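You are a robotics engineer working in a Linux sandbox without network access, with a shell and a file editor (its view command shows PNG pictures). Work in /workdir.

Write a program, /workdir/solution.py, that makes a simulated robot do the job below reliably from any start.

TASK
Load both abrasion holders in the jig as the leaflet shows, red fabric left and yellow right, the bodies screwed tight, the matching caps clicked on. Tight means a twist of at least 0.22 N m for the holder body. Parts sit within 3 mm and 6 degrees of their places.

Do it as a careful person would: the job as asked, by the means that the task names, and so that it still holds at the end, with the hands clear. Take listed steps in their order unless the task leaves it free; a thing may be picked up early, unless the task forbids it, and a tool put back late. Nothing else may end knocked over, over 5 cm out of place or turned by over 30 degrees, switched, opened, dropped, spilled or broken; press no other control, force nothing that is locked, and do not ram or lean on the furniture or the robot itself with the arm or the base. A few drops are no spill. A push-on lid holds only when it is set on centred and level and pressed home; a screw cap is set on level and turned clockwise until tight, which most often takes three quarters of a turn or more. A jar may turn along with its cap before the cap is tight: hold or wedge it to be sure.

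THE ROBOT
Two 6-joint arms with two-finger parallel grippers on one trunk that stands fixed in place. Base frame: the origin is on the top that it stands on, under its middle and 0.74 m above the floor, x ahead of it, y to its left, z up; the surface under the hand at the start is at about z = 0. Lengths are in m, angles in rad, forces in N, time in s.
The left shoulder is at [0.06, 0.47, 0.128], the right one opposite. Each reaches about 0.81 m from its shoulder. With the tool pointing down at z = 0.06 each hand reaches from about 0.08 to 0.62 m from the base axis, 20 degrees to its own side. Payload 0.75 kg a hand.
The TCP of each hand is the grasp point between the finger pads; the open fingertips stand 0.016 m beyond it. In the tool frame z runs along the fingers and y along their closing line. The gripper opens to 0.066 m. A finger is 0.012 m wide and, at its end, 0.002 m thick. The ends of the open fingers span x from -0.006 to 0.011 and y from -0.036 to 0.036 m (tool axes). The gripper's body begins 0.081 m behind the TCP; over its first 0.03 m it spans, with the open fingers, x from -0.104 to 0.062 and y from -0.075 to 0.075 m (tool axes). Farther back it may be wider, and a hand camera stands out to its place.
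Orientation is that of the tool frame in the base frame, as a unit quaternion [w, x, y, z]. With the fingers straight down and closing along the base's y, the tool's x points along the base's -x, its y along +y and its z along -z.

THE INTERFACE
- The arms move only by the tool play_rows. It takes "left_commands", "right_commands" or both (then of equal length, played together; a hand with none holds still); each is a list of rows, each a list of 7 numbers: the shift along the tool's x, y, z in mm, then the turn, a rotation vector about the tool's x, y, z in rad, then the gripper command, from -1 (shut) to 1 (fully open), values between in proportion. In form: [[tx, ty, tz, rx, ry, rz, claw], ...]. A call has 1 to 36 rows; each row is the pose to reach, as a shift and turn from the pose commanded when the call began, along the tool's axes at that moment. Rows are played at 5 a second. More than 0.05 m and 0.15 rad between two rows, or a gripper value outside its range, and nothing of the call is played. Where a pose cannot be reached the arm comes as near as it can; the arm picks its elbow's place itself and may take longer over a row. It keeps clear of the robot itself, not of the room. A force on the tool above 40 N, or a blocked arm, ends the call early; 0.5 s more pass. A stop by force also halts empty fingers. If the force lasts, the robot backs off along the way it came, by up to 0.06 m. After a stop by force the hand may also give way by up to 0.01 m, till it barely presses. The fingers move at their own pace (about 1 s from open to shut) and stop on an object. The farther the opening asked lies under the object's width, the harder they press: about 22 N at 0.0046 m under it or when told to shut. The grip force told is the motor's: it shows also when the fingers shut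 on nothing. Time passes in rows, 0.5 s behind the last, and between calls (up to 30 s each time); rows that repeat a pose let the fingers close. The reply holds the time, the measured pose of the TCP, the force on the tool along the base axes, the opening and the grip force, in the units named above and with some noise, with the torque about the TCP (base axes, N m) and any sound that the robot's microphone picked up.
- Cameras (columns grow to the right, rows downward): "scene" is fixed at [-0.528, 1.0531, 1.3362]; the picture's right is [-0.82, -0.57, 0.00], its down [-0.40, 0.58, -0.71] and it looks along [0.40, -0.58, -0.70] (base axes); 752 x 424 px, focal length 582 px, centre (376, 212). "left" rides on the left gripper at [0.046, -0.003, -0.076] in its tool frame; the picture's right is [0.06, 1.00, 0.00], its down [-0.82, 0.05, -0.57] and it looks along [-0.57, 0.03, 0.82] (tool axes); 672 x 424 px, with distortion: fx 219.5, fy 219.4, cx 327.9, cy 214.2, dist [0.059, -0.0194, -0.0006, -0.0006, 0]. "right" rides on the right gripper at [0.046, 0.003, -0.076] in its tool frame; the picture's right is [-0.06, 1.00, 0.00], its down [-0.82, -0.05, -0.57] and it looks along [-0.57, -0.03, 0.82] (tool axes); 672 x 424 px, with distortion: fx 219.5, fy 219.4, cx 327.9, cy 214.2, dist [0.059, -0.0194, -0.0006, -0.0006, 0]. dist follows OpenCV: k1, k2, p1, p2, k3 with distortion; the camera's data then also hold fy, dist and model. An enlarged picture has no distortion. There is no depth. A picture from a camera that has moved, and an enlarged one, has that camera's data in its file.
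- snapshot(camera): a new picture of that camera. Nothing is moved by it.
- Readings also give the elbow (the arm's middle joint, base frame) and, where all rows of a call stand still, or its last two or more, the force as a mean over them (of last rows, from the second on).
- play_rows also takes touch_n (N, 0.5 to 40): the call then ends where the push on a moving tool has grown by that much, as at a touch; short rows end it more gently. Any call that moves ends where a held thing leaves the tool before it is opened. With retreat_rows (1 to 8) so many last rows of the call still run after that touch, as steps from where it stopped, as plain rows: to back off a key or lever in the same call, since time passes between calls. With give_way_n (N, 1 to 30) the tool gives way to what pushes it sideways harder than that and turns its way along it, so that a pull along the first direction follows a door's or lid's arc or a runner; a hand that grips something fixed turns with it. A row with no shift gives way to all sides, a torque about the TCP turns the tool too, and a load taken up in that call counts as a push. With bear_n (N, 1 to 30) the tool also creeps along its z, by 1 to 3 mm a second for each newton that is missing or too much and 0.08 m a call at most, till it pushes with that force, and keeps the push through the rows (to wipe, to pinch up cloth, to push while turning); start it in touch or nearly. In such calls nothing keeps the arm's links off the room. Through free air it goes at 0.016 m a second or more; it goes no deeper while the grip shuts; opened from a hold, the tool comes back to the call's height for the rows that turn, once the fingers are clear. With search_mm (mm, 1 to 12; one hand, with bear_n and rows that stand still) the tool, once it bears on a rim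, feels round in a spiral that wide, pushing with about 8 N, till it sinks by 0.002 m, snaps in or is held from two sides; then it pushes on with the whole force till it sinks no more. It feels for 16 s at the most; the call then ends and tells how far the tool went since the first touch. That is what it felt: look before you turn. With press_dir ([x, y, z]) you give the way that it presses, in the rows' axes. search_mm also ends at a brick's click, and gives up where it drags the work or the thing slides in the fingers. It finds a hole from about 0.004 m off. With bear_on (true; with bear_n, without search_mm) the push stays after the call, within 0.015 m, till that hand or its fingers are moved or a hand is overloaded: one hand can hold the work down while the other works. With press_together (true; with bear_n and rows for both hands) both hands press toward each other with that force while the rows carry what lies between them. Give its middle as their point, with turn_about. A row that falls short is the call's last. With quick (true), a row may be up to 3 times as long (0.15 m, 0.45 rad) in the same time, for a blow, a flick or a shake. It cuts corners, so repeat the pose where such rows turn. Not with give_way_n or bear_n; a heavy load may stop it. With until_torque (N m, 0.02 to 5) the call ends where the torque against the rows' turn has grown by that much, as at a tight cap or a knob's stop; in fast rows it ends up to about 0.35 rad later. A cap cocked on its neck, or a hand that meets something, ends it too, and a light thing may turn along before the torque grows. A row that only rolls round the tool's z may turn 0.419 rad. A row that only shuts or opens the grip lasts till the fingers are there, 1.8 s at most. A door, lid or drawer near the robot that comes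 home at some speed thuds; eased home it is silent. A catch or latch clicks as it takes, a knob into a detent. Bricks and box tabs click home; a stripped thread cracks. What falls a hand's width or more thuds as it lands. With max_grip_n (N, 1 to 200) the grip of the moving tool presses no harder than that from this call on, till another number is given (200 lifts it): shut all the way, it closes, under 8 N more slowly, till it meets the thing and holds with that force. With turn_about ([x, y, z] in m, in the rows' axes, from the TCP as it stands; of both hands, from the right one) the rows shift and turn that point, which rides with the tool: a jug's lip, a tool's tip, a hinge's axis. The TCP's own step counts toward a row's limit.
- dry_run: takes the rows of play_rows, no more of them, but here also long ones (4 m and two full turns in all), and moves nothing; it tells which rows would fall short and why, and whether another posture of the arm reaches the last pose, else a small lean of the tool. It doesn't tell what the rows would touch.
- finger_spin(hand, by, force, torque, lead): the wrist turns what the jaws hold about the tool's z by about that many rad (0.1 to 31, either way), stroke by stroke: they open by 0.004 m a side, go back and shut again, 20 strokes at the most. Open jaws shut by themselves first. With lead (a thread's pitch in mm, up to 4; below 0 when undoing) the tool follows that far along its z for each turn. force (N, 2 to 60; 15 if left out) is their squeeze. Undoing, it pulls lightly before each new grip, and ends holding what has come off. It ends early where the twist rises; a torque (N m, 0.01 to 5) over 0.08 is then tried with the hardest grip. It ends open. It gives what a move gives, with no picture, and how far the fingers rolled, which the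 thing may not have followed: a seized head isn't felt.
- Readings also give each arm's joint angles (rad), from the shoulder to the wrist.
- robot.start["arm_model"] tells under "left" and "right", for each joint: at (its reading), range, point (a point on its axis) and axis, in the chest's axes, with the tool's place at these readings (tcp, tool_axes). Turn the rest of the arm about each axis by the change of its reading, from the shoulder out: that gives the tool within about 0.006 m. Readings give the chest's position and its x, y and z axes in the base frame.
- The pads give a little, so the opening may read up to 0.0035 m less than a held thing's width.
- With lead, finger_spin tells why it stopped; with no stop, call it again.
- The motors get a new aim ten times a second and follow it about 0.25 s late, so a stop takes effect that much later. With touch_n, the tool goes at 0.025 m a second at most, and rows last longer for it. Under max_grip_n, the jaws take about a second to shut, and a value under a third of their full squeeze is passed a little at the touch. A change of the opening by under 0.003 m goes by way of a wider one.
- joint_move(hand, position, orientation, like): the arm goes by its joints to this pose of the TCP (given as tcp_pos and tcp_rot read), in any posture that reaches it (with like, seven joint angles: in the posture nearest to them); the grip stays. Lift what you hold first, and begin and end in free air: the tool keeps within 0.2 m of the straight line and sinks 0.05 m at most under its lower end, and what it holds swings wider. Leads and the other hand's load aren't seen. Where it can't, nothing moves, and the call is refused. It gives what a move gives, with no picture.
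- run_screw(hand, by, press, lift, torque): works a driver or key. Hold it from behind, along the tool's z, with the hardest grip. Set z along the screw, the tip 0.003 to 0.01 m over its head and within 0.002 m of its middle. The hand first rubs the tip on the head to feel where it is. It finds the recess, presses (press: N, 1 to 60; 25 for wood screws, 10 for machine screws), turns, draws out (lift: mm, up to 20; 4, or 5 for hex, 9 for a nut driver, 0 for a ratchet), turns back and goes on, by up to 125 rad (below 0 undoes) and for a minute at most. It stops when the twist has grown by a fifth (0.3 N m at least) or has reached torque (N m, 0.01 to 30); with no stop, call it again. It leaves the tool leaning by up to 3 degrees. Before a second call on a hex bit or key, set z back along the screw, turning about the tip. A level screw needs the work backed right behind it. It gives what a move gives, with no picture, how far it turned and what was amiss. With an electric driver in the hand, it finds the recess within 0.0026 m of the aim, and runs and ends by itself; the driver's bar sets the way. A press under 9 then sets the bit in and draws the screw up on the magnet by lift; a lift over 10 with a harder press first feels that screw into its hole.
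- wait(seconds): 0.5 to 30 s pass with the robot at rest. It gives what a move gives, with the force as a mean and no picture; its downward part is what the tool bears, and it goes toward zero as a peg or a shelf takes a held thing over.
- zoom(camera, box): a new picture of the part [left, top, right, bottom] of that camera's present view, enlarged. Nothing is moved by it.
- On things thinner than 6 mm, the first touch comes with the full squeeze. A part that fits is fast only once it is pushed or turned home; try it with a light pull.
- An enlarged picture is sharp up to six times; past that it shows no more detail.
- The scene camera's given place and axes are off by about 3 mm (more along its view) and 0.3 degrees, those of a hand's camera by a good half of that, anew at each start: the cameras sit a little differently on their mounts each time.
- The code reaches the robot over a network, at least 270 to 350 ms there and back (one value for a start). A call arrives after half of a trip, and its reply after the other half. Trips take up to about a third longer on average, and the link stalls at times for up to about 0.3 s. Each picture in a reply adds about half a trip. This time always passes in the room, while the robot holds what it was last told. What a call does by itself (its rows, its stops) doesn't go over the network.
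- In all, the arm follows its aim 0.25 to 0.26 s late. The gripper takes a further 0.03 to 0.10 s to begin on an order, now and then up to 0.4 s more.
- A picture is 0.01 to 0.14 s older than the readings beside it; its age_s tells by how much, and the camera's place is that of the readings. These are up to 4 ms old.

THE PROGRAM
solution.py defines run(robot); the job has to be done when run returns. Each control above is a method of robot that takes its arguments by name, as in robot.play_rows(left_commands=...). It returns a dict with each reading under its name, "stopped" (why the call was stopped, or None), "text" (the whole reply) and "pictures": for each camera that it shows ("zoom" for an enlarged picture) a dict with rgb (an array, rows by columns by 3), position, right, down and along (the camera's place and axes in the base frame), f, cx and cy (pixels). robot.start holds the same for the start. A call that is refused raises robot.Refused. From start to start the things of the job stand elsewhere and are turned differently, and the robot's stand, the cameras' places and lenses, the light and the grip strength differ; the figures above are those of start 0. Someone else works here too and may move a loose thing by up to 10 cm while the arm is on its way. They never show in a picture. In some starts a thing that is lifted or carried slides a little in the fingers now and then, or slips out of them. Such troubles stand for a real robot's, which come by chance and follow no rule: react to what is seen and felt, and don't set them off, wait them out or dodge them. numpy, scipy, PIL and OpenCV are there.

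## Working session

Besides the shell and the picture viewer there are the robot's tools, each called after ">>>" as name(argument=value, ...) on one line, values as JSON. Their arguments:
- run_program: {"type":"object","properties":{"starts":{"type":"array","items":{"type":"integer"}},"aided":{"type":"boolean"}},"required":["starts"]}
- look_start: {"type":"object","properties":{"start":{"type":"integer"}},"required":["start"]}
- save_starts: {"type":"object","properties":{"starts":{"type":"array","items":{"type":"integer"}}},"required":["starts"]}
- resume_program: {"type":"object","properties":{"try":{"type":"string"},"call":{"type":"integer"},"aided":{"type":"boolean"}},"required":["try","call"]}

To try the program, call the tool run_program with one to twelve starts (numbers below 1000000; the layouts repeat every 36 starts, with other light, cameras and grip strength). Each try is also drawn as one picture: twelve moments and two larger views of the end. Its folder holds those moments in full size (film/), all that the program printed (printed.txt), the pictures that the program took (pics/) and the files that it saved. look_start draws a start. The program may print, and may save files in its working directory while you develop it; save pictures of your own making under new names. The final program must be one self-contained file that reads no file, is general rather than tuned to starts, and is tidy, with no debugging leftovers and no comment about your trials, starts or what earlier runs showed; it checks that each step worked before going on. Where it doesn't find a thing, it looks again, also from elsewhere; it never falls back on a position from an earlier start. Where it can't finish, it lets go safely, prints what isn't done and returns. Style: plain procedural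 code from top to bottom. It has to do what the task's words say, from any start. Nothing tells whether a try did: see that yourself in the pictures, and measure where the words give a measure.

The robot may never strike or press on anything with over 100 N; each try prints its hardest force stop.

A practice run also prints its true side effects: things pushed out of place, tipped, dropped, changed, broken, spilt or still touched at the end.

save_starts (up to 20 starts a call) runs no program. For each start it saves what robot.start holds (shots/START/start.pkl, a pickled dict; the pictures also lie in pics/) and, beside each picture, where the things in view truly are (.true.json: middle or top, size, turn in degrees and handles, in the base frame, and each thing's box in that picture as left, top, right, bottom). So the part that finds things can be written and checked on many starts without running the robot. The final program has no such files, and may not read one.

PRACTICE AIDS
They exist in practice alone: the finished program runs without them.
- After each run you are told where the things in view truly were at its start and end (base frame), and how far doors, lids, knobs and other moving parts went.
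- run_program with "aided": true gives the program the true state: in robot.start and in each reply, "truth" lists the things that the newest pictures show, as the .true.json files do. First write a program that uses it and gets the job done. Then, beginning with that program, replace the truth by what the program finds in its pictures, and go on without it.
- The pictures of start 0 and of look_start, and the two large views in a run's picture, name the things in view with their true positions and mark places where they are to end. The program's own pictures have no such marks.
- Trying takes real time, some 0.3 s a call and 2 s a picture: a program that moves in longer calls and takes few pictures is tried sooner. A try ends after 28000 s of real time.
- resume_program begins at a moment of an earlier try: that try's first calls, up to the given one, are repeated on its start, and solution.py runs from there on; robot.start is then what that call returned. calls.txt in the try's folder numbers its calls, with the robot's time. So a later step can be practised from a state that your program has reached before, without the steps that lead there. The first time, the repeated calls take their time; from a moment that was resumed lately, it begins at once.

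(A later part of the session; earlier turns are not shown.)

```bash
cd /workdir/dev; cat p3a.py
```

```text
# ---------------------------------------------------------------- keeping clear

CRUISE = 0.05                   # fingertips and loads cross the table at least this high, over any loose part
# Distances from the fingertips at which the gripper is cut into slices: fingers, body, wrist.
SLICES = np.array([0, 3, 6, 10, 15, 21, 28, 36, 46, 58, 72, 88, 110, 135, 170, 260]) / 1000


def posts(job, without=None):
    """Everything that stands on the table as upright cylinders: rows of x, y, radius and top."""
    rows = [[*trunk(job), 0.06, 0.04], [*(trunk(job) - [0.01, 0]), 0.035, 0.6]]
    for hand in job.hands:
        rows += [[*shoulder(hand), r, top] for r, top in ((0.105, 0.02), (0.07, 0.09), (0.05, 0.15))]
    for y in np.linspace(-0.085, 0.085, 18):
        rows += [[*(job.jig[:2] + [x, y]), 0.01, 0.0123] for x in (-0.04, -0.017, 0.006, 0.03)]
    rows += [[*(job.jig[:2] + [0, y]), 0.014, 0.007] for y in (-0.106, 0.106)]
    rows += [[*(job.jig[:2] + [RACK, y]), 0.02, RACK_TOP] for y in np.linspace(-0.17, 0.17, 30)]
    rows += [[*(job.jig[:2] + [RACK, y]), PEDESTAL_RADIUS, PEDESTAL_TOP] for y in PEDESTALS]
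    rows += [[*(job.jig[:2] + [RACK, y]), 0.012, 0.026] for y in SOCKETS]
    if job.leaflet is not None:
        face = leaflet_points(job.leaflet, *np.meshgrid(np.linspace(-1, 1, 28), np.linspace(0, 1, 12)))
        rows += [[x + 0.007, y, 0.011, z + 0.012] for x, y, z in face.reshape(-1, 3)]
    for part in job.parts:
        if part.place != "hand" and part is not without:
            slant = np.hypot(*part.R[:2, 2])
            for r, up in tiers(part):
                for along in np.linspace(up, 0, 1 + int(up * slant / 0.005)):
                    x, y, z = part.p + part.R[:, 2] * along
                    rows.append([x, y, r, z + r * slant])
    return np.array(rows)


def corners(part):
    return np.concatenate(part_shapes([part]))


def in_world(held, p, R):
    return placed(held.kind, p + R @ held.p, R @ held.R)


def clearance(obstacles, p, R, opening, held=None, shut=0.0):
    """Least distance of the gripper, and of what it holds, from the posts and the table.

    The fingers take up the room between the openings shut and opening.
    """
    low, high = SLICES[:-1, None], SLICES[1:, None]
    fingers, body = high < 0.09, high < 0.18
    back = np.where(fingers, np.minimum(0.002 + 0.45 * high, 0.04), np.where(body, 0.104, 0.05))
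    front = np.where(fingers, np.minimum(0.011 + 0.3 * high, 0.04), np.where(body, 0.065, 0.05))
    outer = np.where(fingers, np.minimum(opening / 2 + 0.003 + 0.42 * high, 0.075), np.where(body, 0.075, 0.05))
    strips = (front + back) * np.linspace(0, 1, 5) - back
    x = np.stack([strips[:, :-1], strips[:, 1:]] * 2)
    behind = np.stack([low, low, high, high]) - TIP
    cos, sin = np.cos(leaning(R)), np.sin(leaning(R))
    along, level = x * cos + behind * sin, p[2] + (behind * cos - x * sin).min(0)
    obstacles = obstacles[(np.abs(obstacles[:, :2] - p[:2]).max(1) < 0.3) | (obstacles[:, 3] > 0.5)]
    u, v = ((obstacles[:, :2] - p[:2]) @ downward(heading(R))[:2, :2]).T[..., None, None]
    aside = np.hypot(np.clip(u, along.min(0), along.max(0)) - u, np.clip(abs(v), fingers * shut / 2, outer) - abs(v))
    gap = min(np.maximum(aside - obstacles[:, 2, None, None], level - obstacles[:, 3, None, None]).min(), level[6:].min())
    if held is not None:
        load = corners(in_world(held, p, R))
        middle = (load.max(0) + load.min(0))[:2] / 2
        aside = np.linalg.norm(obstacles[:, :2] - middle, axis=1) - np.linalg.norm(load[:, :2] - middle, axis=1).max()
        gap = min(gap, np.maximum(aside - obstacles[:, 2] - 0.005, load[:, 2].min() - obstacles[:, 3]).min())
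    return gap


def cruising_level(hand):
    return CRUISE + max(TIP, corners(hand.held)[:, 2].max() if hand.load else 0)


def straightening(hand, p, R):
    """Poses from a leaning one to that with the fingers down, while the wrist stays over its place."""
    steps = [downward(heading(R), leaning(R) * share) for share in np.linspace(1, 0, int(abs(leaning(R)) / 0.12) + 2)]
    return [(p + hand.wrist_length * (axes[:, 2] - R[:, 2]) * [1, 1, 0], axes) for axes in steps]


def plan_route(job, hand, p, R):
    """Poses that lead over the obstacles to above p, as low as is safe, or None. The tool leans only at the ends."""
    start, axes = aimed_pose(hand)
    first, last = unwrapped(hand, start, axes), unwrapped(hand, p, R)
    obstacles, held = posts(job), hand.held if hand.load else None
    setting_out, arriving = straightening(hand, start, axes), straightening(hand, p, R)
    hubs = [np.array([x, y * hand.side, 0]) for x, y in ((0.27, 0.25), (0.2, 0.15), (0.33, 0.38), (0.2, 0.3), (0.3, 0.1))]
    detours = [[(hub, first + (last - first) * share)] for share in (0.5, 0, 1) for hub in hubs]
    best = (-0.008, None)
    for via in [[]] + detours:
        bends = [(setting_out[-1][0], first), *via, (arriving[-1][0], last)]
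        crossing = [(a + (b - a) * s, u + (v - u) * s) for (a, u), (b, v) in zip(bends, bends[1:])
                    for s in np.linspace(0, 1, int(max(np.linalg.norm((b - a)[:2]) / 0.027, abs(v - u) / 0.125)) + 2)]
        if not all(can_stand(hand, at * [1, 1, 0], downward(u)) and abs(u - bearing(hand, at)) < 2.9 for at, u in crossing[1:]):
            continue
        stations = setting_out[:-1] + [(at, downward(u)) for at, u in crossing] + arriving[-2::-1]
        margins = [min(0.006 + 0.3 * min(np.linalg.norm((at - end)[:2]) for end in (start, p)), 0.022) for at, _ in stations]
        for level in np.arange(max(min(start[2], p[2]), cruising_level(hand)), 0.28, 0.01):
            route = [(np.r_[at[:2], min(level, ceiling(hand, at, axes) + 0.003)], axes) for at, axes in stations]
            spare = min(clearance(obstacles, *station, hand.opening, held) - margin for station, margin in zip(route, margins))
            if spare >= 0:
                return route
            if spare > best[0] + 0.001:
                best = (spare, route)
    note('   tight route', best[0] * 1000)  #dbg
    return best[1]


def travel(job, hand, p, R, exact=True):
    """Rise, cross over the obstacles and come down to p."""
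    make_way(job, hand)
    anchor(hand)
    route, hand.glimpses = plan_route(job, hand, p, R), []
    if route is None:
        raise Trouble(f"the {hand.name} arm finds no free way")
    poses = [aimed_pose(hand)]
    for i, (at, axes) in enumerate(route):
        # What is higher than the route at either end sinks to it, or rises from it, on a slope.
        high = max(poses[0][0][2] - 0.015 * i, p[2] - 0.015 * (len(route) - 1 - i))
        at = np.r_[at[:2], max(at[2], min(high, ceiling(hand, at, axes)))]
        poses += line(hand, *poses[-1], at, axes, 0.018 if i == 0 else 0.04)
    poses += line(hand, *poses[-1], p + UP * 0.008 * (poses[-1][0][2] > p[2] + 0.008), R, 0.025)
    aims = aims_for(hand, poses[1:])
    maybe_drop(job, hand, aims)  #dbg
    if exact:
        settle(hand, p, R, 0.003, 3, lead=aims)
    else:
        drive(hand, aims + aims[-1:] * 2)


def park(job, hand):
    hand.trim, job.working = np.zeros(3), hand
    travel(job, hand, np.array([0.27, 0.42 * hand.side, 0.17]), downward(-0.3 * hand.side), exact=False)
    job.working = None


def make_way(job, hand):
    """Only one arm at a time is over the middle of the table."""
    if job.working is not None and job.working is not hand:
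        park(job, job.working)
    job.working = hand


# ---------------------------------------------------------------- calibrating and searching

def find_jig(job):
    for x, y in ((0.27, 0.1), (0.2, 0.18), (0.33, 0.2)):
        for hand in job.hands:
            move(hand, np.array([x, y * hand.side, 0.22]), downward(0), 0.04)
            job.jig = spot_jig(look(hand))
            if job.jig is not None:
                job.working = hand
                return
            move(hand, np.array([0.27, 0.42 * hand.side, 0.2]), downward(0), 0.04)
    raise Trouble("the jig was not found")


def calibrate(job, hand):
    """Look at the jig from several poses and fit the arm's calibration to what is seen."""
    make_way(job, hand)
    mounted, views = False, []
    for x, y, z, yaw in ((0, 0.09, 0.15, 0), (0, 0.07, 0.075, 0), (0, 0.05, 0.075, -1.4), (-0.02, 0.14, 0.12, -1.3),
                         (0, 0.12, 0.22, 0.3), (-0.06, 0.08, 0.12, -0.6), (0, 0.1, 0.12, 0.6), (0, 0.16, 0.18, -1.0)):
        p = job.jig + [x, y * hand.side, z]
        while p[2] > ceiling(hand, p) - 0.02:
            p[1] += 0.01 * hand.side
        move(hand, p, downward(yaw * hand.side), 0.04)
        view = look(hand)
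        mounted = mounted or calibrate_mount(hand, view)
        view.p, view.R = camera_pose(hand, view.q)
        seen = fit_jig(view, job.jig, (8, 5, 3, 2), np.array([0.01] * 3 + [0.03] * 3)) if len(hand.views) > 1 else None
        seen = seen or rough_jig_fit(view, job.jig)
        views.append(view)
        if seen is not None:
            hand.views.append(seen)
            recalibrate(hand)
        if mounted and len(hand.views) >= 5:
            break
    if len(hand.views) < 3:
        raise Trouble(f"the {hand.name} camera does not make out the jig")
    for view in views:
        (view.p, view.R), view.tool = camera_pose(hand, view.q), true_pose(hand, view.q)
    return [views[0], views[-1]]


def survey_views(job, hand, places):
    views = []
    hand.trim, hand.opening = np.zeros(3), 0.0
    for x, y, z, yaw in places:
        p = np.array([x, y * hand.side, z])
        p[2] = min(z, ceiling(hand, p) - 0.005)
        R = downward(yaw * hand.side)
        make_way(job, hand)
        if job.leaflet is None:
            move(hand, p, R, 0.04)
        elif plan_route(job, hand, p, R):
            travel(job, hand, p, R, exact=False)
        else:
            continue
        views.append(look(hand))
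    return views


# Poses (x, y, z, heading) from which the left camera searches its half of the table; the right one mirrors them.
SURVEYS = ([(0.08, 0.22, 0.27, 0), (0.2, 0.24, 0.27, -0.6), (0.3, 0.28, 0.27, 0), (0.43, 0.28, 0.27, 0)],
           [(0.36, 0.1, 0.2, -0.8), (0.2, 0.08, 0.2, -1.5), (0.1, 0.25, 0.2, -1.6), (0.22, 0.36, 0.2, 1.2),
            (0.36, 0.36, 0.2, 1.0), (0.42, 0.25, 0.22, -1.0)])


def survey(job, views=()):
    """Find all parts that are not in the jig yet, looking from more places if some are missing."""
    views, found, searched = list(views), [], 0
    before = [part for part in job.parts if part.place not in ("jig", "unchecked", "loose")]
    known = [part for part in job.parts if part.place in ("jig", "unchecked", "loose")]
    wanted = without([name for holder in job.holders for name in holder.names], known)
    for places in SURVEYS:
        for hand in sorted(job.hands, key=lambda hand: hand is not job.working):
            views += survey_views(job, hand, places)
        if job.leaflet is None:
            job.leaflet = find_leaflet(views, job.jig)
        job.parts = known + rack_parts(job, views, wanted)
        loose = without(wanted, job.parts[len(known):])
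        for view in views[searched:]:
            found += sightings(job, view, set(loose) & set(LOOKS), view.p, 0.06 + 1.05 * view.p[2])
        searched = len(views)
        job.parts += tally(found, loose)
        note('survey', len(job.parts), [(p.name, *(p.p[:2] * 1000).astype(int).tolist(), round(float(getattr(p, 'votes', 0)), 1)) for p in job.parts if p.place == 'mat'])  #dbg
        missing = without(wanted, job.parts[len(known):])
        if not missing:
            return
    for name in missing:
        search_table(job, views, name, before)


def without(names, parts):
    names = list(names)
    for part in parts:
        if part.name in names:
            names.remove(part.name)
    return names


def search_table(job, views, name, before):
    """Search the views for a part that neither stands on the mat nor lies in the rack, first where one has gone."""
    part = placed(LOOKS[name][0] if name in LOOKS else name, np.zeros(3))
    part.name, part.place = name, "lost"
    gone = [old.p for old in before if old.name == name
            and all(np.linalg.norm(old.p - new.p) > 0.01 for new in job.parts if new.name == name)]
    tiles = [np.array([x, y, 0.0]) for x in (0.06, 0.26, 0.46) for y in np.linspace(-0.5, 0.5, 6)]
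    for middle in gone + sorted(tiles, key=lambda tile: np.linalg.norm(tile - (gone + [job.jig])[0])):
        nearest = sorted(views, key=lambda view: np.linalg.norm((view.p + 0.25 * view.p[2] * view.R[:, 2] - middle)[:2]))
        seen = spot_part(job, nearest[:3], part, posts(job), middle, 0.11)
        if seen and seen.score > 0.4 and look_into(job, part, seen):
            job.parts.append(part)
            return


def views_of(job, spot, level, size=None):
    """Pictures of a spot from three sides, from this level or as low as is safe; enlarged if its size is given."""
    hand = min(job.hands, key=lambda hand: max(np.linalg.norm(spot[:2] - shoulder(hand)), 0.48) - 0.02 * (hand is job.working))
    make_way(job, hand)
    views, obstacles = [], posts(job)
    for aside in (-1.1, 0.0, 1.1):
        R = downward(bearing(hand, spot) + aside)
        places = (np.r_[(spot + R[:, 0] * back)[:2], z] for back in np.arange(0.02 if size else 0.0, 0.25, 0.015)
                  for z in level + np.array([0, -1, 1, -2, 2, -3, 3, 4, 5]) * 0.015 if z > CRUISE + TIP + 0.01)
        p = next((p for p in places if can_stand(hand, p + UP * 0.005, R) and clearance(obstacles, p, R, OPEN) > 0.02), None)
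        hand.trim, hand.opening = np.zeros(3), OPEN
        if p is not None and plan_route(job, hand, p, R):
            travel(job, hand, p, R, exact=False)
            view = look_at_jig(job, hand)
            views.append(look_closely(hand, spot, size) if size else view)
    LOG.append(dict(kind='find', views=[v.index for v in views], spot=spot, size=size, job=pickle.dumps(SimpleNamespace(jig=job.jig, parts=job.parts, obstacles=obstacles))))  #dbg
    return views


def look_into(job, part, seen):
    """Look closely at what may be the part; if it is, take over its pose. Returns whether it is."""
    part.p, part.R = seen.p, seen.R
    middle = centre(seen)
    views = views_of(job, middle, middle[2] + 0.06, 0.012 + max(radius(part.kind), height(part.kind) / 2))
    seen = spot_part(job, views, part, posts(job, part), middle, 0.012) if views else None
    if seen is None or seen.score < 0.4:
        return False
    part.p, part.R, part.place = seen.p, seen.R, "loose"
    if part.kind in ("fabric", "foam", "weight") and seen.R[2, 2] < 0:
        part.p, part.R = seen.p + seen.R[:, 2] * height(part.kind), seen.R * [1, -1, -1]
    if part.name in LOOKS and part.R[2, 2] > 0.995 and part.p[2] < 0.003 and is_on_mat(job, part.p, radius(part.kind)):
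        part.p[2], part.R, part.place = 0.0, turn(UP * np.arctan2(part.R[1, 0], part.R[0, 0])), "mat"
    note('found', part.name, part.place, centre(part) * 1000, part.R[:, 2], [(t['centre'], t['tilt']) for t in getattr(job.hands[0].robot, 'truth', []) if part.kind in t['name'] and np.hypot(*(np.array(t['centre'][:2]) - part.p[:2])) < 0.15])  #dbg
    return True


def find_again(job, part):
    """Search for a part round where it was last. Returns whether it was found."""
    middle = centre(part)
    views = views_of(job, middle, 0.15)
    seen = spot_part(job, views, part, posts(job, part), middle, 0.12) if views else None
    return seen is not None and seen.score > 0.3 and look_into(job, part, seen)


def look_at_jig(job, hand):
    """A picture whose pose, and with it the arm's, is set right by the jig if that is near."""
    view = look(hand)
    if np.linalg.norm((view.tool[0] - job.jig)[:2]) < 0.2:
        covered = cover(view, part_shapes([part for part in job.parts if part.place not in ("hand", "lost")] + view.load))
        seen = fit_jig(view, job.jig, (4, 2, 2), np.array([0.001] * 3 + [0.003] * 3), covered=covered)
        if seen is not None:
            tip = view.tool[0] + view.tool[1][:, 2] * TIP
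            change = seen.p + seen.R @ view.R.T @ (tip - view.p) - tip
            hand.trim = hand.trim + change
            view.p, view.tool = view.p + change, pose(hand)
            note('   trim', hand.trim * 1000)  #dbg
    return view


def check_surroundings(job, view, middle):
    """Make sure that nothing has been put down near middle since the table was searched."""
    on_mat = [part for part in job.parts if part.place == "mat"]
    names = [part.name for part in on_mat]
    for seen in tally(sightings(job, view, set(names), middle, 0.12), names):
        if seen.score > 0.6 and all(np.linalg.norm((seen.p - part.p)[:2]) > 0.012 + 0.5 * radius(part.kind)
                                    for part in job.parts):
            note('   surprise', view.index, seen.name, seen.p * 1000, seen.score)  #dbg
            raise Moved(f"a {seen.name} has been moved")
```

```bash
cd /workdir/dev; cat n.sh; W=200 ./n.sh 024_start48 'trouble\|drag\|felt\|offset\|over the nut\|colour\|pick \|truth' 0 0 90; grep -c . ../runs/024_start48/notes.txt
```

```text
#!/bin/bash
# n.sh RUN pattern before after
grep -v "stops so far: [0-9]*\(, the hardest at [0-9]* N\)\?'\]\|settle\|jig fit\|trim\|disc \|   cal" /workdir/runs/$1/notes.txt | grep -m${5:-1} -B$3 -A$4 "$2" | cut -c1-${W:-210}
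pick left nut [164.52 132.66  -1.2 ] yaw -1.22 -0.0 room 25.42 t 74.9
--
   truth [('ring nut', [3.0, 48.0], [0.008, 0.022], 0)]
--
pick right nut [  93.35 -293.83    0.67] yaw 1.4 -0.0 room 36.22 t 190.8
--
   truth [('ring nut', [3.0, -52.0], [0.008, 0.022], 0)]
--
pick right red fabric [ 356.71 -120.01   17.89] yaw 1.75 -0.0 room 5.99 t 233.7
--
pick left red fabric [155.35   0.1    0.  ] yaw -1.57 -0.0 room 11.89 t 268.2
--
!! offset 0.45 102
   over the nut [0.45 0.   5.06]
   felt 6.91 
!! trouble the red fabric does not sit as it should
--
drag red fabric [260.35  12.87  15.66] [-0.48 -0.87  0.  ] t 368.9
   felt -2.43 
--
drag red fabric [259.81  13.47  12.81] [-0.16 -0.99  0.  ] t 436.2
   felt -1.87 
--
drag red fabric [258.03  14.11  12.42] [ 0.46 -0.89  0.  ] t 500.0
   felt -3.01 
--
drag red fabric [258.12  12.91  10.1 ] [-0.59  0.81  0.  ] t 563.7
   felt -4.81 
--
drag red fabric [259.16  14.48  15.9 ] [ 0.03 -1.    0.  ] t 634.1
   felt -4.85 
!! trouble the red fabric does not get to a hand that can set it in
--
drag red fabric [258.1   11.27  18.74] [-0.24 -0.97  0.  ] t 708.2
   felt -3.02 
--
drag red fabric [260.97  13.71  12.15] [-0.69 -0.72  0.  ] t 772.4
   felt -3.31 
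--
drag red fabric [259.24  13.29  10.13] [-0.28  0.96  0.  ] t 836.6
   felt -8.38 
--
drag red fabric [260.44  11.41   9.77] [ 0.02 -1.    0.  ] t 907.3
   felt -5.48 
--
drag red fabric [257.69  10.9   18.19] [-0.34 -0.94  0.  ] t 977.4
   felt -1.64 
!! trouble the red fabric does not get to a hand that can set it in
--
drag red fabric [259.5   12.82  15.45] [-0.44 -0.9   0.  ] t 1044.1
   felt -2.44 
--
drag red fabric [259.59  12.94  15.24] [-0.51 -0.86  0.  ] t 1107.9
   felt -3.08 
--
drag red fabric [260.58  13.41  12.47] [-0.6 -0.8  0. ] t 1171.1
   felt -2.76 
--
drag red fabric [258.9   11.94  11.19] [-0.51 -0.86  0.  ] t 1234.9
   felt -2.9 
--
drag red fabric [259.29  12.68   9.29] [-0.99 -0.14  0.  ] t 1295.6
   felt -5.68 
!! trouble the red fabric does not get to a hand that can set it in
--
drag red fabric [258.63  11.82  11.09] [-0.48 -0.88  0.  ] t 1358.8
   felt -2.67 
--
drag red fabric [259.16  13.26  10.33] [0.33 0.95 0.  ] t 1419.7
   felt -5.78 
--
drag red fabric [258.37  10.89  10.05] [-0.77 -0.64  0.  ] t 1488.3
   felt -5.09 
--
drag red fabric [259.69  13.06  10.2 ] [-0.03  1.    0.  ] t 1556.0
   felt -5.27 
--
drag red fabric [259.77  11.75  10.1 ] [-0.48 -0.88  0.  ] t 1623.7
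   felt -6.23 
!! trouble the red fabric does not get to a hand that can set it in
--
   felt -0.62 
   truth [('red fabric disc', [3.0, 49.0], [0.011, 0.013], 0)]
   colour 694 red fabric 1.0 {'red': 1.0, 'yellow': 0.0, 'pale': 0.0, 'black': 0.0}
--
pick left yellow fabric [359.  57.  19.] yaw -1.22 -0.0 room 7.0 t 1718.6
--
pick right yellow fabric [155.08  -0.67   0.  ] yaw 1.57 -0.0 room 12.16 t 1753.9
--
!! offset 0.0 9
   over the nut [ 0.11 -0.54  1.96]
   felt -0.69 
   truth [('yellow fabric disc', [3.0, -52.0], [0.011, 0.013], 0)]
   colour 738 yellow fabric 1.0 {'red': 0.0, 'yellow': 1.0, 'pale': 0.0, 'black': 0.0}
720
```

```bash
cd /workdir/dev; cat p2d.py; cat show.py off.py
```

```text
# ---------------------------------------------------------------- finding a part that has fallen

CELL = 0.0025                   # of the grid on which a fallen part is searched


def axes_toward(axis):
    """A part's axes when its own points along axis."""
    about = np.cross(UP, axis)
    return turn((unit(about) if np.linalg.norm(about) > 1e-6 else np.array([1.0, 0, 0])) * np.arccos(np.clip(axis[2], -1, 1)))


def attitudes(kind):
    """Axes of a part for all the ways it may have come to lie."""
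    step = min(0.0048 / max(radius(kind), height(kind) / 2), np.pi / 10)
    tilts = np.linspace(0, np.pi / 2, int(np.pi / 2 / step) + 2)
    if kind == "spindle":
        tilts = np.r_[0, tilts[tilts > 0.7], np.pi - tilts[tilts > 0.9]]
    elif kind not in ("fabric", "foam", "weight"):
        tilts = np.r_[tilts, np.pi - tilts[:-1]]
    return [axes_toward([np.sin(tilt) * np.cos(way), np.sin(tilt) * np.sin(way), np.cos(tilt)]) for tilt in tilts
            for way in np.linspace(0, 2 * np.pi, int(2 * np.pi * np.sin(tilt) / step) + 1, endpoint=False)]


def material(kind):
    """Some points well inside a part, in its own frame."""
    cloud = np.random.default_rng(0).uniform([-1, -1, 0], 1, (400, 3)) * [radius(kind), radius(kind), height(kind)]
    return cloud[is_inside(placed(kind, np.zeros(3)), cloud[None])[0]][:16]


def known_edges(job, view, others):
    """Where the view shows edges of the jig and of the other parts."""
    points, tangents = jig_edges(job.jig, view.p)[:2]
    ends = [np.stack([points - 0.0025 * tangents, points + 0.0025 * tangents], 1)]
    for other in others:
        points, tangents = part_edges(other, view.p, [each for each in others if each is not other and each.place == "jig"])
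        ends.append(other.p + np.stack([points - 0.0015 * tangents, points + 0.0015 * tangents], 1) @ other.R.T)
    lines = np.clip(project(view, np.concatenate(ends)), -9000, 9000).astype(np.int32)
    return cv2.polylines(np.zeros(view.rgb.shape[:2], np.float32), list(lines), False, 1, int(3 * view.focus[0] / 219))


def evidence(job, view, colour, others, xs, ys, zs):
    """How strongly, from 0 to 5, the view shows new edges of eight directions, and the colour, at each place of a grid."""
    prepare(view)
    eye, pixel = view.p, 0.001
    scales = np.minimum(eye[2] / np.maximum(eye[2] - zs, 0.01), 2.5)[:, None]
    rows, columns = eye[0] + (xs - eye[0]) * scales, eye[1] + (ys - eye[1]) * scales
    area = (rows.min(), rows.max() + 2 * pixel, columns.min(), columns.max() + 2 * pixel)
    tones, shown, new, tint = (ground_map(view, image, 0, area, pixel) for image in (
        view.tones, 1 - view.hidden, 1 - known_edges(job, view, others), view.colours[colour]))
    shown = cv2.erode(shown, np.ones((5, 5))) > 0.9
    along_x, along_y = (cv2.Sobel(tones, -1, *order) / 8 for order in ((0, 1), (1, 0)))
    total = (along_x ** 2 + along_y ** 2).sum(2) + 1e-9
    strength = np.clip(np.sqrt(total) / 0.07 - 0.2, 0, 1) * np.maximum(new, 0.3)
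    maps = []
    for angle in np.arange(8) * np.pi / 8:
        across = ((along_y * np.cos(angle) - along_x * np.sin(angle)) ** 2).sum(2) / total
        maps.append(cv2.dilate((strength * across ** 3).astype(np.float32), np.ones((4, 4))))
    maps = np.rint(5 * np.where(shown, maps + [tint], 0.35)).astype(np.uint8)
    rows, columns = ((rows - area[0]) / pixel).astype(int), ((columns - area[2]) / pixel).astype(int)
    return np.ascontiguousarray(maps[:, rows[:, :, None], columns[:, None, :]])


def is_sunk(job, points):
    """Which points lie inside the table, the jig's plate or the rack's."""
    x, y, z = np.moveaxis(points - job.jig, -1, 0)
    level = np.select([(abs(x + 0.005) < 0.045) & (abs(y) < 0.095), (abs(x - RACK) < 0.02) & (abs(y) < 0.185)],
                      [PLATE_TOP, RACK_TOP], 0.0)
    return z < level - 0.001


def rough_poses(job, views, part, others, obstacles, middle, reach):
    """Poses round middle at which the part's edges and colour show, the best first."""
    kind = part.kind
    size = np.hypot(radius(kind), height(kind) / 2)
    count, rim = 2 * int(reach / CELL) + 1, int(size / CELL) + 2
    xs, ys = (middle[i] + (np.arange(count + 2 * rim) - count // 2 - rim) * CELL for i in (0, 1))
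    ground = np.zeros((count, count), np.float32)
    for x, y, r, top in obstacles[np.argsort(obstacles[:, 3])]:
        if top < 0.14:
            cv2.circle(ground, (int((y - ys[rim]) / CELL), int((x - xs[rim]) / CELL)), int((r + size) / CELL) + 1,
                       min(top, 0.135 if kind == "cap" else 0.06), -1)
    lifts = np.arange(int(ground.max() / CELL) + 2) * CELL
    carried = lifts[:, None, None] <= ground + CELL
    zs = np.arange(len(lifts) + 2 * rim) * CELL
    volumes = [evidence(job, view, colour_of(part), others, xs, ys, zs) for view in views]
    inner, poses = material(kind), []
    for R in attitudes(kind):
        lying = placed(kind, -R[:, 2] * height(kind) / 2, R)
        lying.p[2] -= np.concatenate(part_shapes([lying]))[:, 2].min()
        score = 0.0
        for view, volume in zip(views, volumes):
            eye = view.p - np.r_[middle[:2], 0]
            points, tangents = part_edges(lying, eye, count=32)
            points, tangents = lying.p + points @ R.T, tangents @ R.T
            tangents = tangents - (eye - points) * (tangents[:, 2] / (eye - points)[:, 2])[:, None]
            channels = np.rint(np.arctan2(tangents[:, 1], tangents[:, 0]) * 8 / np.pi).astype(int) % 8
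            channels = np.r_[channels, np.full(len(inner), 8)]
            cells = np.rint(np.r_[points, lying.p + inner @ R.T] / CELL).astype(int) + [rim, rim, 0]
            votes = np.zeros(carried.shape, np.uint8)
            for channel, (i, j, k) in zip(channels, np.maximum(cells, 0)):
                votes += volume[channel, k:k + len(lifts), i:i + count, j:j + count]
            score = score + votes * np.float32(0.2 / len(channels) / len(views))
        k, i, j = np.unravel_index((score * carried).argmax(), carried.shape)
        poses.append(placed(kind, lying.p + [xs[rim + i], ys[rim + j], lifts[k]], R))
        poses[-1].score = score[k, i, j]
    return sorted(poses, key=lambda pose: -pose.score)


def spot_part(job, views, part, obstacles, middle, reach):
    """The likeliest pose of a part that lies anyhow round middle, with a score."""
    others = [other for other in job.parts if other is not part and other.place != "lost"
              and np.linalg.norm((other.p - middle)[:2]) < 1.5 * reach + 0.08]
    inner, tried, fits = material(part.kind), [], []

    def overlap(pose, solids):
        points = (pose.p + inner @ pose.R.T)[None]
        return np.any([is_sunk(job, points)] + [is_inside(solid, points) for solid in solids], 0).mean()

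    for rough in rough_poses(job, views, part, others, obstacles, middle, reach):
        alike = [pose for pose in tried if np.linalg.norm(centre(pose) - centre(rough)) < 0.01
                 and pose.R[:, 2] @ rough.R[:, 2] > 0.5]
        if len(alike) >= 3 or overlap(rough, others) > 0.5:
            continue
        tried.append(rough)
        near = [other for other in others if np.linalg.norm((other.p - centre(rough))[:2]) < 0.08]
        seen = fit_part(views, rough, np.array([0.003] * 3 + [0.15] * 3), 0.003, near)
        seen = fit_part(views, seen, np.array([0.002] * 3 + [0.08] * 3), 0.0015, near)
        points = (seen.p + inner @ seen.R.T)[None]
        likeness = np.mean([sample(view.colours[colour_of(part)], project(view, points)) for view in views])
        seen.score = seen.support + 0.3 * (likeness - 1) - overlap(seen, near)
        seen.rough, seen.likeness = rough.score, likeness  #dbg
        fits.append(seen)
        if len(fits) == 14:
            break
    for f in sorted(fits, key=lambda f: -f.score)[:3]: note('   spot', [v.index for v in views], part.name, centre(f) * 1000, f.R[:, 2], 'score', f.score, f.support, f.likeness, f.rough, [g is f for g in fits].index(True))  #dbg
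    return max(fits, key=lambda seen: seen.score, default=None)
"""show.py RUN idx... [full]: pictures with the fits made in them (start pose red, fit cyan; last two fits)"""
from off import *
import cv2
S=lib('p1.py','p2a.py','p2b.py')
L=load(sys.argv[1])['log']; ims=[]
sel=sys.argv[2:]; full='full' in sel; plain='plain' in sel
for i in [int(a) for a in sel if a.isdigit()]:
    e=L[i]; v,h=getview(e); fits=[] if plain else e.get('fits',[])
    im=(255*(v.rgb/255)**.8).astype('u1'); k=1 if full else 2
    im=cv2.resize(im,None,fx=k,fy=k,interpolation=cv2.INTER_CUBIC); c=np.array(im.shape[1::-1])/2
    if fits:
        f=max(fits,key=lambda f:f['fit'].support) if not full else None
        for f in ([f] if f else fits):
            v.p,v.R=f['pose']; part=f['fit']; P,_=S.part_edges(part,v.p,f['args'][2]); W=part.p+P@part.R.T; U=S.project(v,W[W[:,2]>f['args'][5]])*k
            for q in U: cv2.circle(im,(int(q[0]),int(q[1])),k-1,(0,255,255),-1)
            if len(U): c=U.mean(0)
    if not full:
        if v.focus[0]>240: im=cv2.resize(im,None,fx=480/im.shape[0],fy=480/im.shape[0],interpolation=cv2.INTER_AREA); c=np.array(im.shape[1::-1])/2
        x=int(np.clip(c[0],240,im.shape[1]-240)); y=int(np.clip(c[1],240,im.shape[0]-240)); im=im[y-240:y+240,x-240:x+240]
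    im=np.ascontiguousarray(im); cv2.putText(im,str(i),(5,25),0,.9,(255,255,0),2); ims.append(im)
sheet(ims,min(len(ims),2 if full else 4),scale=1 if full else .8)
"""offline helpers"""
import os; os.environ['OMP_NUM_THREADS']='1'; os.environ['OPENBLAS_NUM_THREADS']='1'
import sys,glob,json
from ld import *
import types
def lib(*files):
    m=types.ModuleType('sol'); src=''.join(open('/workdir/dev/'+f).read() for f in files); open('/tmp/sol_dev.py','w').write(src)
    exec(compile(src,'/tmp/sol_dev.py','exec'),m.__dict__); return m
from types import SimpleNamespace as NS
def getview(e):
    import cv2
    v=NS(**e['view']); v.rgb=(v.rgb if v.rgb.ndim==3 else cv2.imdecode(v.rgb,1)).astype('f4'); v.index=-1; h=NS(**e['hand']); h.views=[]; return v,h
def truth(s):
    T={}
    for f in glob.glob(f'/workdir/shots/{s}/pics/*.true.json'):
        for t in json.load(open(f))['things']: T[(t['name'],tuple(t['centre']))]=t
    return list(T.values())
def overlay(S,v,parts,k=2,size=330,gamma=.6,others=()):
    import cv2
    im=(255*(v.rgb/255)**gamma).astype('u1'); im=cv2.resize(im,None,fx=k,fy=k,interpolation=cv2.INTER_CUBIC)
    for part,col in zip(parts,[(255,0,0),(0,255,255),(255,0,255),(0,0,255)]*5):
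        P,_=S.part_edges(part,v.p,others); U=S.project(v,part.p+P@part.R.T)*k
        for q in U: cv2.circle(im,(int(q[0]),int(q[1])),1,col,-1)
    x,y=(S.project(v,parts[0].p+parts[0].R[:,2]*S.height(parts[0].kind)/2)*k).astype(int)
    if size is None: return im
    x=int(np.clip(x,size,im.shape[1]-size)); y=int(np.clip(y,size,max(size,im.shape[0]-size)))
    return im[y-size:y+size,x-size:x+size]
```

```bash
cd /workdir/dev; W=260 ./n.sh 024_start48 '!! offset' 0 45 1; ls ../runs/024_start48 ../runs/024_start48/pics | head -40
```

```text
!! offset 0.45 102
   over the nut [0.45 0.   5.06]
   felt 6.91 
!! trouble the red fabric does not sit as it should
   spot [135, 137, 139] red fabric [259.29  12.94  14.75] [ 0.02 -0.22  0.97] score 0.81 0.81 0.98 0.62 2
   spot [135, 137, 139] red fabric [259.73  13.02  15.05] [-0.05 -0.23  0.97] score 0.81 0.81 0.99 0.63 1
   spot [135, 137, 139] red fabric [258.67  12.42  15.32] [ 0.11 -0.14  0.98] score 0.79 0.8 0.99 0.63 0
   spot [143, 146, 149] red fabric [260.35  12.87  15.66] [-0.08 -0.15  0.99] score 0.7 0.71 0.97 0.86 0
   spot [143, 146, 149] red fabric [261.77  13.16  13.26] [-0.17 -0.25  0.95] score 0.67 0.74 0.98 0.84 2
   spot [143, 146, 149] red fabric [260.5   13.55  13.03] [-0.02 -0.28  0.96] score 0.64 0.65 0.97 0.85 1
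found red fabric loose [260.35  12.87  15.66] [-0.08 -0.15  0.99] [([0.263, 0.01, 0.012], 0), ([0.362, 0.055, 0.02], 0)]
drag red fabric [260.35  12.87  15.66] [-0.48 -0.87  0.  ] t 368.9
   felt -2.43 
   spot [161, 163, 165] red fabric [259.86  13.43  14.13] [-0.13 -0.35  0.93] score 0.83 0.83 0.99 0.61 2
   spot [161, 163, 165] red fabric [258.84  14.06  14.53] [ 0.01 -0.42  0.91] score 0.83 0.83 0.99 0.61 0
   spot [161, 163, 165] red fabric [258.13  12.52  16.51] [ 0.11 -0.19  0.98] score 0.82 0.82 1.0 0.61 1
   spot [169, 172, 175] red fabric [259.81  13.47  12.81] [-0.06 -0.36  0.93] score 0.68 0.68 0.99 0.87 1
   spot [169, 172, 175] red fabric [259.01  11.64   9.89] [-0.15 -0.22  0.96] score 0.61 0.75 0.96 0.84 2
   spot [169, 172, 175] red fabric [259.11  11.87   9.31] [-0.17 -0.25  0.95] score 0.57 0.77 0.96 0.87 0
found red fabric loose [259.81  13.47  12.81] [-0.06 -0.36  0.93] [([0.262, 0.01, 0.012], 0), ([0.362, 0.055, 0.02], 0)]
drag red fabric [259.81  13.47  12.81] [-0.16 -0.99  0.  ] t 436.2
   felt -1.87 
   spot [187, 189, 191] red fabric [259.49  13.37  16.56] [-0.02 -0.22  0.97] score 0.83 0.83 1.0 0.57 2
   spot [187, 189, 191] red fabric [258.46  14.23  15.31] [ 0.12 -0.36  0.92] score 0.78 0.78 1.0 0.57 3
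   spot [187, 189, 191] red fabric [258.55  13.99  14.16] [ 0.12 -0.32  0.94] score 0.72 0.78 0.99 0.58 1
   spot [195, 198, 201] red fabric [258.03  14.11  12.42] [ 0.17 -0.32  0.93] score 0.49 0.63 0.96 0.85 1
   spot [195, 198, 201] red fabric [261.24  11.82  13.23] [-0.34  0.02  0.94] score 0.48 0.55 0.97 0.85 2
   spot [195, 198, 201] red fabric [258.3   12.62  18.94] [-0.77 -0.01  0.63] score 0.4 0.41 0.96 0.68 7
found red fabric loose [258.03  14.11  12.42] [ 0.17 -0.32  0.93] [([0.263, 0.01, 0.012], 0), ([0.362, 0.055, 0.02], 0)]
drag red fabric [258.03  14.11  12.42] [ 0.46 -0.89  0.  ] t 500.0
   felt -3.01 
   spot [213, 215, 217] red fabric [260.92  10.6   11.87] [-0.35  0.22  0.91] score 0.73 0.87 0.96 0.51 7
   spot [213, 215, 217] red fabric [257.33  13.92  14.73] [ 0.25 -0.27  0.93] score 0.71 0.78 1.0 0.54 4
   spot [213, 215, 217] red fabric [258.21  14.17  13.56] [ 0.09 -0.32  0.94] score 0.69 0.75 0.99 0.55 0
   spot [221, 224, 227] red fabric [258.12  12.91  10.1 ] [-0.04  0.05  1.  ] score 0.73 0.94 0.92 0.85 1
   spot [221, 224, 227] red fabric [258.96  13.23   9.68] [-0.18 -0.18  0.97] score 0.43 0.64 0.92 0.86 0
   spot [221, 224, 227] red fabric [258.64   8.59  12.51] [-0.01  0.6   0.8 ] score 0.35 0.61 0.98 0.8 3
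found red fabric loose [258.12  12.91  10.1 ] [-0.04  0.05  1.  ] [([0.261, 0.011, 0.012], 0), ([0.362, 0.055, 0.02], 0)]
drag red fabric [258.12  12.91  10.1 ] [-0.59  0.81  0.  ] t 563.7
   felt -4.81 
   spot [240, 242, 244] red fabric [258.23  12.32  15.87] [ 0.17 -0.18  0.97] score 0.79 0.79 0.99 0.58 2
   spot [240, 242, 244] red fabric [259.13  15.26  10.93] [ 0.06 -0.55  0.83] score 0.69 0.87 1.0 0.58 3
   spot [240, 242, 244] red fabric [259.07  11.96  20.08] [ 0.45 -0.61  0.65] score 0.63 0.63 1.0 0.55 6
   spot [248, 251, 254] red fabric [259.16  14.48  15.9 ] [ 0.02 -0.63  0.78] score 0.47 0.55 0.92 0.84 3
   spot [248, 251, 254] red fabric [259.38  14.96  11.6 ] [-0.02 -0.39  0.92] score 0.42 0.55 0.97 0.87 2
   spot [248, 251, 254] red fabric [259.42  14.54  13.76] [-0.2  -0.55  0.81] score 0.4 0.46 0.98 0.87 1
../runs/024_start48:
calls.txt
ck44.pkl
ck655.pkl
ck72.pkl
ck92.pkl
film
film.png
log.pkl
notes.txt
pics
printed.txt
solution.py

../runs/024_start48/pics:
000_left.json
000_left.png
000_right.json
000_right.png
000_scene.json
000_scene.png
007_left.json
007_left.png
010_left.json
010_left.png
012_left.json
012_left.png
015_left.json
015_left.png
017_left.json
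017_left.png
020_left.json
020_left.png
024_right.json
024_right.png
027_right.json
027_right.png
029_right.json
029_right.png
032_right.json
```

```bash
cd /workdir/dev; W=260 ./n.sh 024_start45 '!! offset 0.0' 0 70 1 | grep -v "spot"; python show.py 024_start48 143 146 149 plain
```

```text
!! offset 0.0 305
   over the nut [ 0.28 -0.55  0.98]
   felt 5.42 
!! trouble the yellow fabric does not sit as it should
found yellow fabric loose [268.18  10.39  11.66] [0.03 0.09 1.  ] [([0.262, 0.111, 0.012], 0), ([0.264, 0.008, 0.018], 24)]
drag yellow fabric [268.18  10.39  11.66] [0.27 0.96 0.  ] t 368.7
   felt -2.71 
found yellow fabric loose [264.96  14.12  10.24] [-0.01  0.05  1.  ] [([0.262, 0.111, 0.012], 0), ([0.262, 0.01, 0.012], 0)]
drag yellow fabric [264.96  14.12  10.24] [-0.14  0.99  0.  ] t 447.6
   felt -8.14 
found yellow fabric loose [265.16  13.74  10.23] [-0.03 -0.03  1.  ] [([0.262, 0.111, 0.012], 0), ([0.262, 0.01, 0.012], 0)]
drag yellow fabric [265.16  13.74  10.23] [-0.71 -0.7   0.  ] t 517.8
   felt -5.57 
found yellow fabric loose [264.62  14.97  10.38] [-0.02  0.05  1.  ] [([0.262, 0.111, 0.012], 0), ([0.262, 0.011, 0.012], 0)]
drag yellow fabric [264.62  14.97  10.38] [-0.45  0.89  0.  ] t 588.0
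   felt -6.39 
found yellow fabric loose [265.32  13.08  10.39] [ 0.02 -0.04  1.  ] [([0.262, 0.111, 0.012], 0), ([0.262, 0.009, 0.012], 0)]
drag yellow fabric [265.32  13.08  10.39] [ 0.53 -0.85  0.  ] t 660.5
   felt -6.55 
!! trouble the yellow fabric does not get to a hand that can set it in
found yellow fabric loose [264.47  15.39  10.25] [-0.02  0.04  1.  ] [([0.262, 0.111, 0.012], 0), ([0.262, 0.011, 0.012], 0)]
   felt -0.83 
   truth [('yellow fabric disc', [-3.0, -53.0], [0.011, 0.013], 0)]
   colour 318 yellow fabric 1.0 {'red': 0.0, 'yellow': 1.0, 'pale': 0.0, 'black': 0.0}
```

View /tmp/m.png

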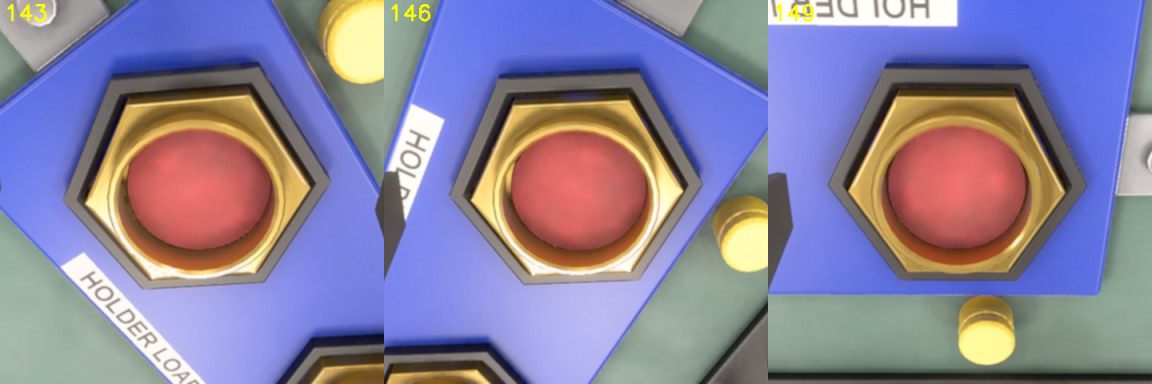

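```bash
cd /workdir/dev; W=260 ./n.sh 024_start47 'checkpoint.*red fabric' 0 30 1; grep "disc " ../runs/024_start47/notes.txt | head -20; cat p2c.py | sed -n 95,243p
```

```text
== checkpoint 134 red fabric t 361.2
pick right red fabric [ 376. -122.   19.] yaw 1.22 0.3 room 4.61 t 361.2
   anchor 363.4 [-2.   -2.03  1.98  0.39 -2.21 -2.24] [ 4.64 28.18  4.79 -2.3  -1.56  5.53] []
   discs [(0.99, 0.0, 0.97), (0.81, 1.1, 0.98), (0.94, 0.0, 0.97)]
   seen 135 red fabric 0.98 [ 0.83 -0.9  -0.22] [-0.39 -0.78  0.49]
!! trouble the red fabric cannot be gripped as it lies
!! trouble the red fabric cannot be gripped as it lies
survey 16 [('weight', 146, 52, 3.7), ('weight', 429, -445, 2.8), ('body', 202, 157, 2.2), ('insert', 274, 196, 1.8), ('body', 156, -210, 1.2), ('red cap', 503, -281, 1.1), ('insert', 195, -292, 1.1), ('yellow cap', 510, 235, 1.0)]
pick right red fabric [ 378. -122.   19.] yaw 1.57 -0.0 room 5.0 t 416.1
   discs [(0.99, 0.0, 1.0), (0.68, 1.1, 0.57), (0.92, 0.0, 1.0)]
   seen 161 red fabric 1.0 [0.95 0.16 0.  ] [-0. -0.  1.]
   lower [-0.36  0.    0.36]
   gripped red fabric 36.8 33.0 [ 0.13 -1.   -0.43]
set in right red fabric 1 yaw -0.87 -0.0 t 446.7
   held 172 fabric 0.88 0.87 [0.71 0.48 0.09] 0.01
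   held 178 fabric 0.88 0.88 [0.69 0.49 0.14] 0.01
   lined up 1 [ 0.32 -0.31 -0.65]
!! offset 0.45 72
   over the nut [-0.5   0.13  5.31]
   felt -0.75 
   truth [('red fabric disc', [-17.0, 34.0], [0.011, 0.013], 0)]
   colour 193 red fabric 1.0 {'red': 1.0, 'yellow': 0.0, 'pale': 0.0, 'black': 0.0}
== checkpoint 195 yellow fabric t 504.4
pick left yellow fabric [380.    57.4   16.89] yaw -1.57 -0.0 room 4.99 t 504.4
   discs [(0.64, 0.0, 0.46), (0.77, 0.68, 0.84), (0.56, 0.68, 0.83)]
   seen 197 yellow fabric 0.84 [1.27 1.81 0.3 ] [ 0.11 -0.63  0.77]
   lower [0.77 0.   1.1 ]
   gripped yellow fabric 36.1 32.9 [ 1.21 -0.02  0.85]
set down left yellow fabric [167.5 -25.    0. ] yaw -1.4 room 14.5 t 533.5
   held 208 fabric 0.77 0.77 [-0.74 -0.28  0.03] 0.7
   down [ 0.72  0.75 -0.16]
   disc foam 0.73 [ 0.  0. 19.] [0. 0. 1.]
   disc yellow fabric 0.67 [  0.   -14.6   16.89] [-0.   -0.63  0.78]
   disc red fabric 0.94 [-4. -4. 19.] [0. 0. 1.]
   disc foam 0.84 [-2. 10. 19.] [0. 0. 1.]
   disc foam 0.62 [ 2.  0. 19.] [0. 0. 1.]
   disc yellow fabric 0.56 [  0.   -14.6   16.89] [-0.   -0.63  0.78]
   disc red fabric 0.92 [-2. -4. 19.] [0. 0. 1.]
   disc foam 0.88 [-2. 12. 19.] [0. 0. 1.]
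    """Where the view is not hidden by the fingers and their load, the leaflet or the parts that are off the mat."""
    shapes = part_shapes([part for part in job.parts if part.place not in ("mat", "hand", "lost")] + view.load)
    if job.leaflet is not None:
        across, up = np.meshgrid(np.linspace(-1.02, 1.02, 12), np.linspace(0, 1.05, 8))
        shapes.append(leaflet_points(job.leaflet, across, up).reshape(-1, 3))
    return (1 - view.hidden) * (1 - cover(view, shapes))


def is_on_mat(job, p, r):
    """Whether a thing of radius r can lie on the mat there."""
    x, y = p[:2] - job.jig[:2]
    gaps = [np.hypot(max(abs(x + 0.005) - 0.045, 0), max(abs(y) - 0.095, 0)),
            np.hypot(max(abs(x) - 0.011, 0), max(abs(y) - 0.118, 0)),
            np.hypot(max(abs(x - RACK) - 0.02, 0), max(abs(y) - 0.185, 0)),
            np.linalg.norm(p[:2] - trunk(job)) - 0.05]
    gaps += [np.linalg.norm(p[:2] - shoulder(hand)) - 0.095 for hand in job.hands]
    return min(gaps) > 0.6 * r


def has_its_texture(view, part):
    """A foam disc is plain, while the steel parts of its colour show a stub or a hole."""
    if colour_of(part) != "pale" or part.kind == "spindle":
        return True
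    steps = np.linspace(-0.009, 0.009, 11)
    face = np.stack(np.broadcast_arrays(steps, steps[:, None], min(height(part.kind), LOOKS[part.name][2] + 0.001)), -1)
    pixels = project(view, part.p + face.reshape(-1, 3) @ part.R.T)[None]
    tones = sample(view.tones, pixels)[sample(view.hidden, pixels) < 0.1]
    if len(tones) < 60:
        return True
    return (np.percentile(np.linalg.norm(tones - np.median(tones, 0), axis=1), 90) < 0.1) == (part.kind == "foam")


def sightings(job, view, names, middle, reach):
    """Things round middle that look like one of these names and stand on the mat, each with a score."""
    prepare(view)
    mask, cell, found = open_mat(job, view), 0.002, []
    area = (max(TABLE[0], middle[0] - reach), min(TABLE[1], middle[0] + reach),
            max(TABLE[2], middle[1] - reach), min(TABLE[3], middle[1] + reach))
    for name in names:
        kind, colour, level, inside, outsides = LOOKS[name]
        shown = ground_map(view, np.dstack([view.colours[colour] * mask, mask]), level, area, cell)
        score, free = cv2.filter2D(shown, -1, ring_kernel(inside, cell)).transpose(2, 0, 1)
        for ring in outsides:
            share, known = cv2.filter2D(shown, -1, ring_kernel(ring, cell)).transpose(2, 0, 1)
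            score = score - share - 0.5 * np.maximum(1 - known - 0.2, 0)
        score = cv2.GaussianBlur(score * (free > 0.85), (0, 0), 1.0)
        for _ in range(8):
            row, column = np.unravel_index(score.argmax(), score.shape)
            likeness, p = score[row, column], np.array([area[0] + row * cell, area[2] + column * cell, 0])
            if likeness < 0.4:
                break
            cv2.circle(score, (int(column), int(row)), 12, 0, -1)
            if is_on_mat(job, p, radius(kind)):
                seen = fit_standing(view, placed(kind, p), 0.005)
                seen.name, seen.place, seen.score = name, "mat", likeness + 1.5 * seen.support - 1.3
                seen.likeness = likeness  #dbg
                if has_its_texture(view, seen):
                    found.append(seen)
    return found


def fit_standing(view, part, search):
    """Fit a part that stands upright on a known level."""
    return fit_part([view], placed(part.kind, part.p), np.array([0.01, 0.01, 0.001, 0, 0, 0.02]), search)


def tally(found, wanted):
    """The parts that the sightings bear out best: as many of each name as are wanted, and none in another's room."""
    def gap(a, b):
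        return np.linalg.norm((a.p - b.p)[:2])

    found, parts = [seen for seen in found if seen.score > 0], []
    for seen in found:
        seen.votes = sum(other.score for other in found if other.name == seen.name and gap(seen, other) < 0.01)
    for seen in sorted(found, key=lambda seen: -seen.votes - seen.score):
        if seen.votes > 0.45 and sum(part.name == seen.name for part in parts) < wanted.count(seen.name) \
                and all(gap(seen, part) > 0.8 * (radius(seen.kind) + radius(part.kind)) for part in parts):
            parts.append(seen)
    return parts


def disc_poses():
    """The ways a disc can lie on its pedestal or lean against it: its foot from the pedestal's, and its axes."""
    steps = np.arange(-0.012, 0.0121, 0.002)
    poses = [([x, y, PEDESTAL_TOP], np.eye(3)) for x in steps for y in steps if np.hypot(x, y) < 0.0125]
    for angle in np.arange(0, 2 * np.pi, np.pi / 18):
        outward = np.array([np.cos(angle), np.sin(angle), 0])
        for tilt in np.radians(np.arange(23, 64, 4)):
            for ground in (RACK_TOP, 0.0):
                edge = outward * (PEDESTAL_RADIUS + (PEDESTAL_TOP - ground) / np.tan(tilt)) + UP * ground
                R = turn(np.cross(UP, outward) * tilt)
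                if (abs(edge[0]) < 0.02) == (ground > 0):
                    poses.append((edge - R @ outward * radius("fabric"), R))
    return np.array([p for p, _ in poses]), np.array([R for _, R in poses])


DISC_FEET, DISC_AXES = disc_poses()


def discs_on_rack(views, name, pedestal):
    """The lying and the leaning pose at this pedestal that best match the disc's colour in the views, with scores."""
    kind, colour = LOOKS[name][:2]
    angles = np.linspace(0, 2 * np.pi, 16, endpoint=False)
    rings = np.concatenate([np.c_[r * np.cos(angles), r * np.sin(angles), np.full(16, z * height(kind))]
                            for r, z in ((0.009, 1), (0.017, 1), (0.022, 0.5))])
    points = pedestal + DISC_FEET[:, None] + rings @ DISC_AXES.transpose(0, 2, 1)
    shown = free = 0.0
    for view in views:
        prepare(view)
        near = (0.2 / np.linalg.norm(pedestal - view.p)) ** 2
        pixels = project(view, points)
        shown = shown + near * sample(view.colours[colour] * (1 - view.hidden), pixels)
        free = free + near * sample(1 - view.hidden, pixels)
    share = shown / (free + 0.02)
    scores, discs = share[:, :32].mean(1) - share[:, 32:].mean(1), []
    for lying in (True, False):
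        best = np.where((DISC_AXES[:, 2, 2] == 1) == lying, scores, -np.inf).argmax()
        disc = placed(kind, pedestal + DISC_FEET[best], DISC_AXES[best])
        disc.name, disc.place, disc.score, disc.pedestal = name, "rack", scores[best], pedestal
        discs.append(disc)
    return discs


def fit_on_rack(view, disc):
    """Fit a disc that lies on its pedestal or leans against it."""
    slack = 0.06 if disc.R[2, 2] < 0.98 else 0
    return fit_part([view], disc, np.array([0.004, 0.004, 0.0005 + slack / 60, slack, slack, 0]), 0.003)


def rack_parts(job, views, wanted):
    """The wanted discs and spindles that the views show in the rack."""
    parts, names = [], {name for name in wanted if name.endswith(("fabric", "foam"))}
    for y in PEDESTALS if names else ():
        discs = [disc for name in names for disc in discs_on_rack(views, name, job.jig + [RACK, y, 0])]
        disc = max(discs, key=lambda disc: disc.score)
        note('   disc', disc.name, disc.score, (disc.p - disc.pedestal) * 1000, disc.R[:, 2])  #dbg
        if disc.score > 0.4:
            parts.append(disc)
    for y in SOCKETS if "spindle" in wanted else ():
        spindle = placed("spindle", job.jig + [RACK, y, RACK_TOP])
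        spindle.name, spindle.place = "spindle", "rack"
        spread = np.array([0.002, 0.002, 0, 0, 0, 0])
        if any(fit_part([view], spindle, spread, 0.002, floor=0.03).support > 0.6 for view in views):
            parts.append(spindle)
    return parts


def trunk(job):
    return np.mean([hand.calibration[8:10] for hand in job.hands], 0)
```

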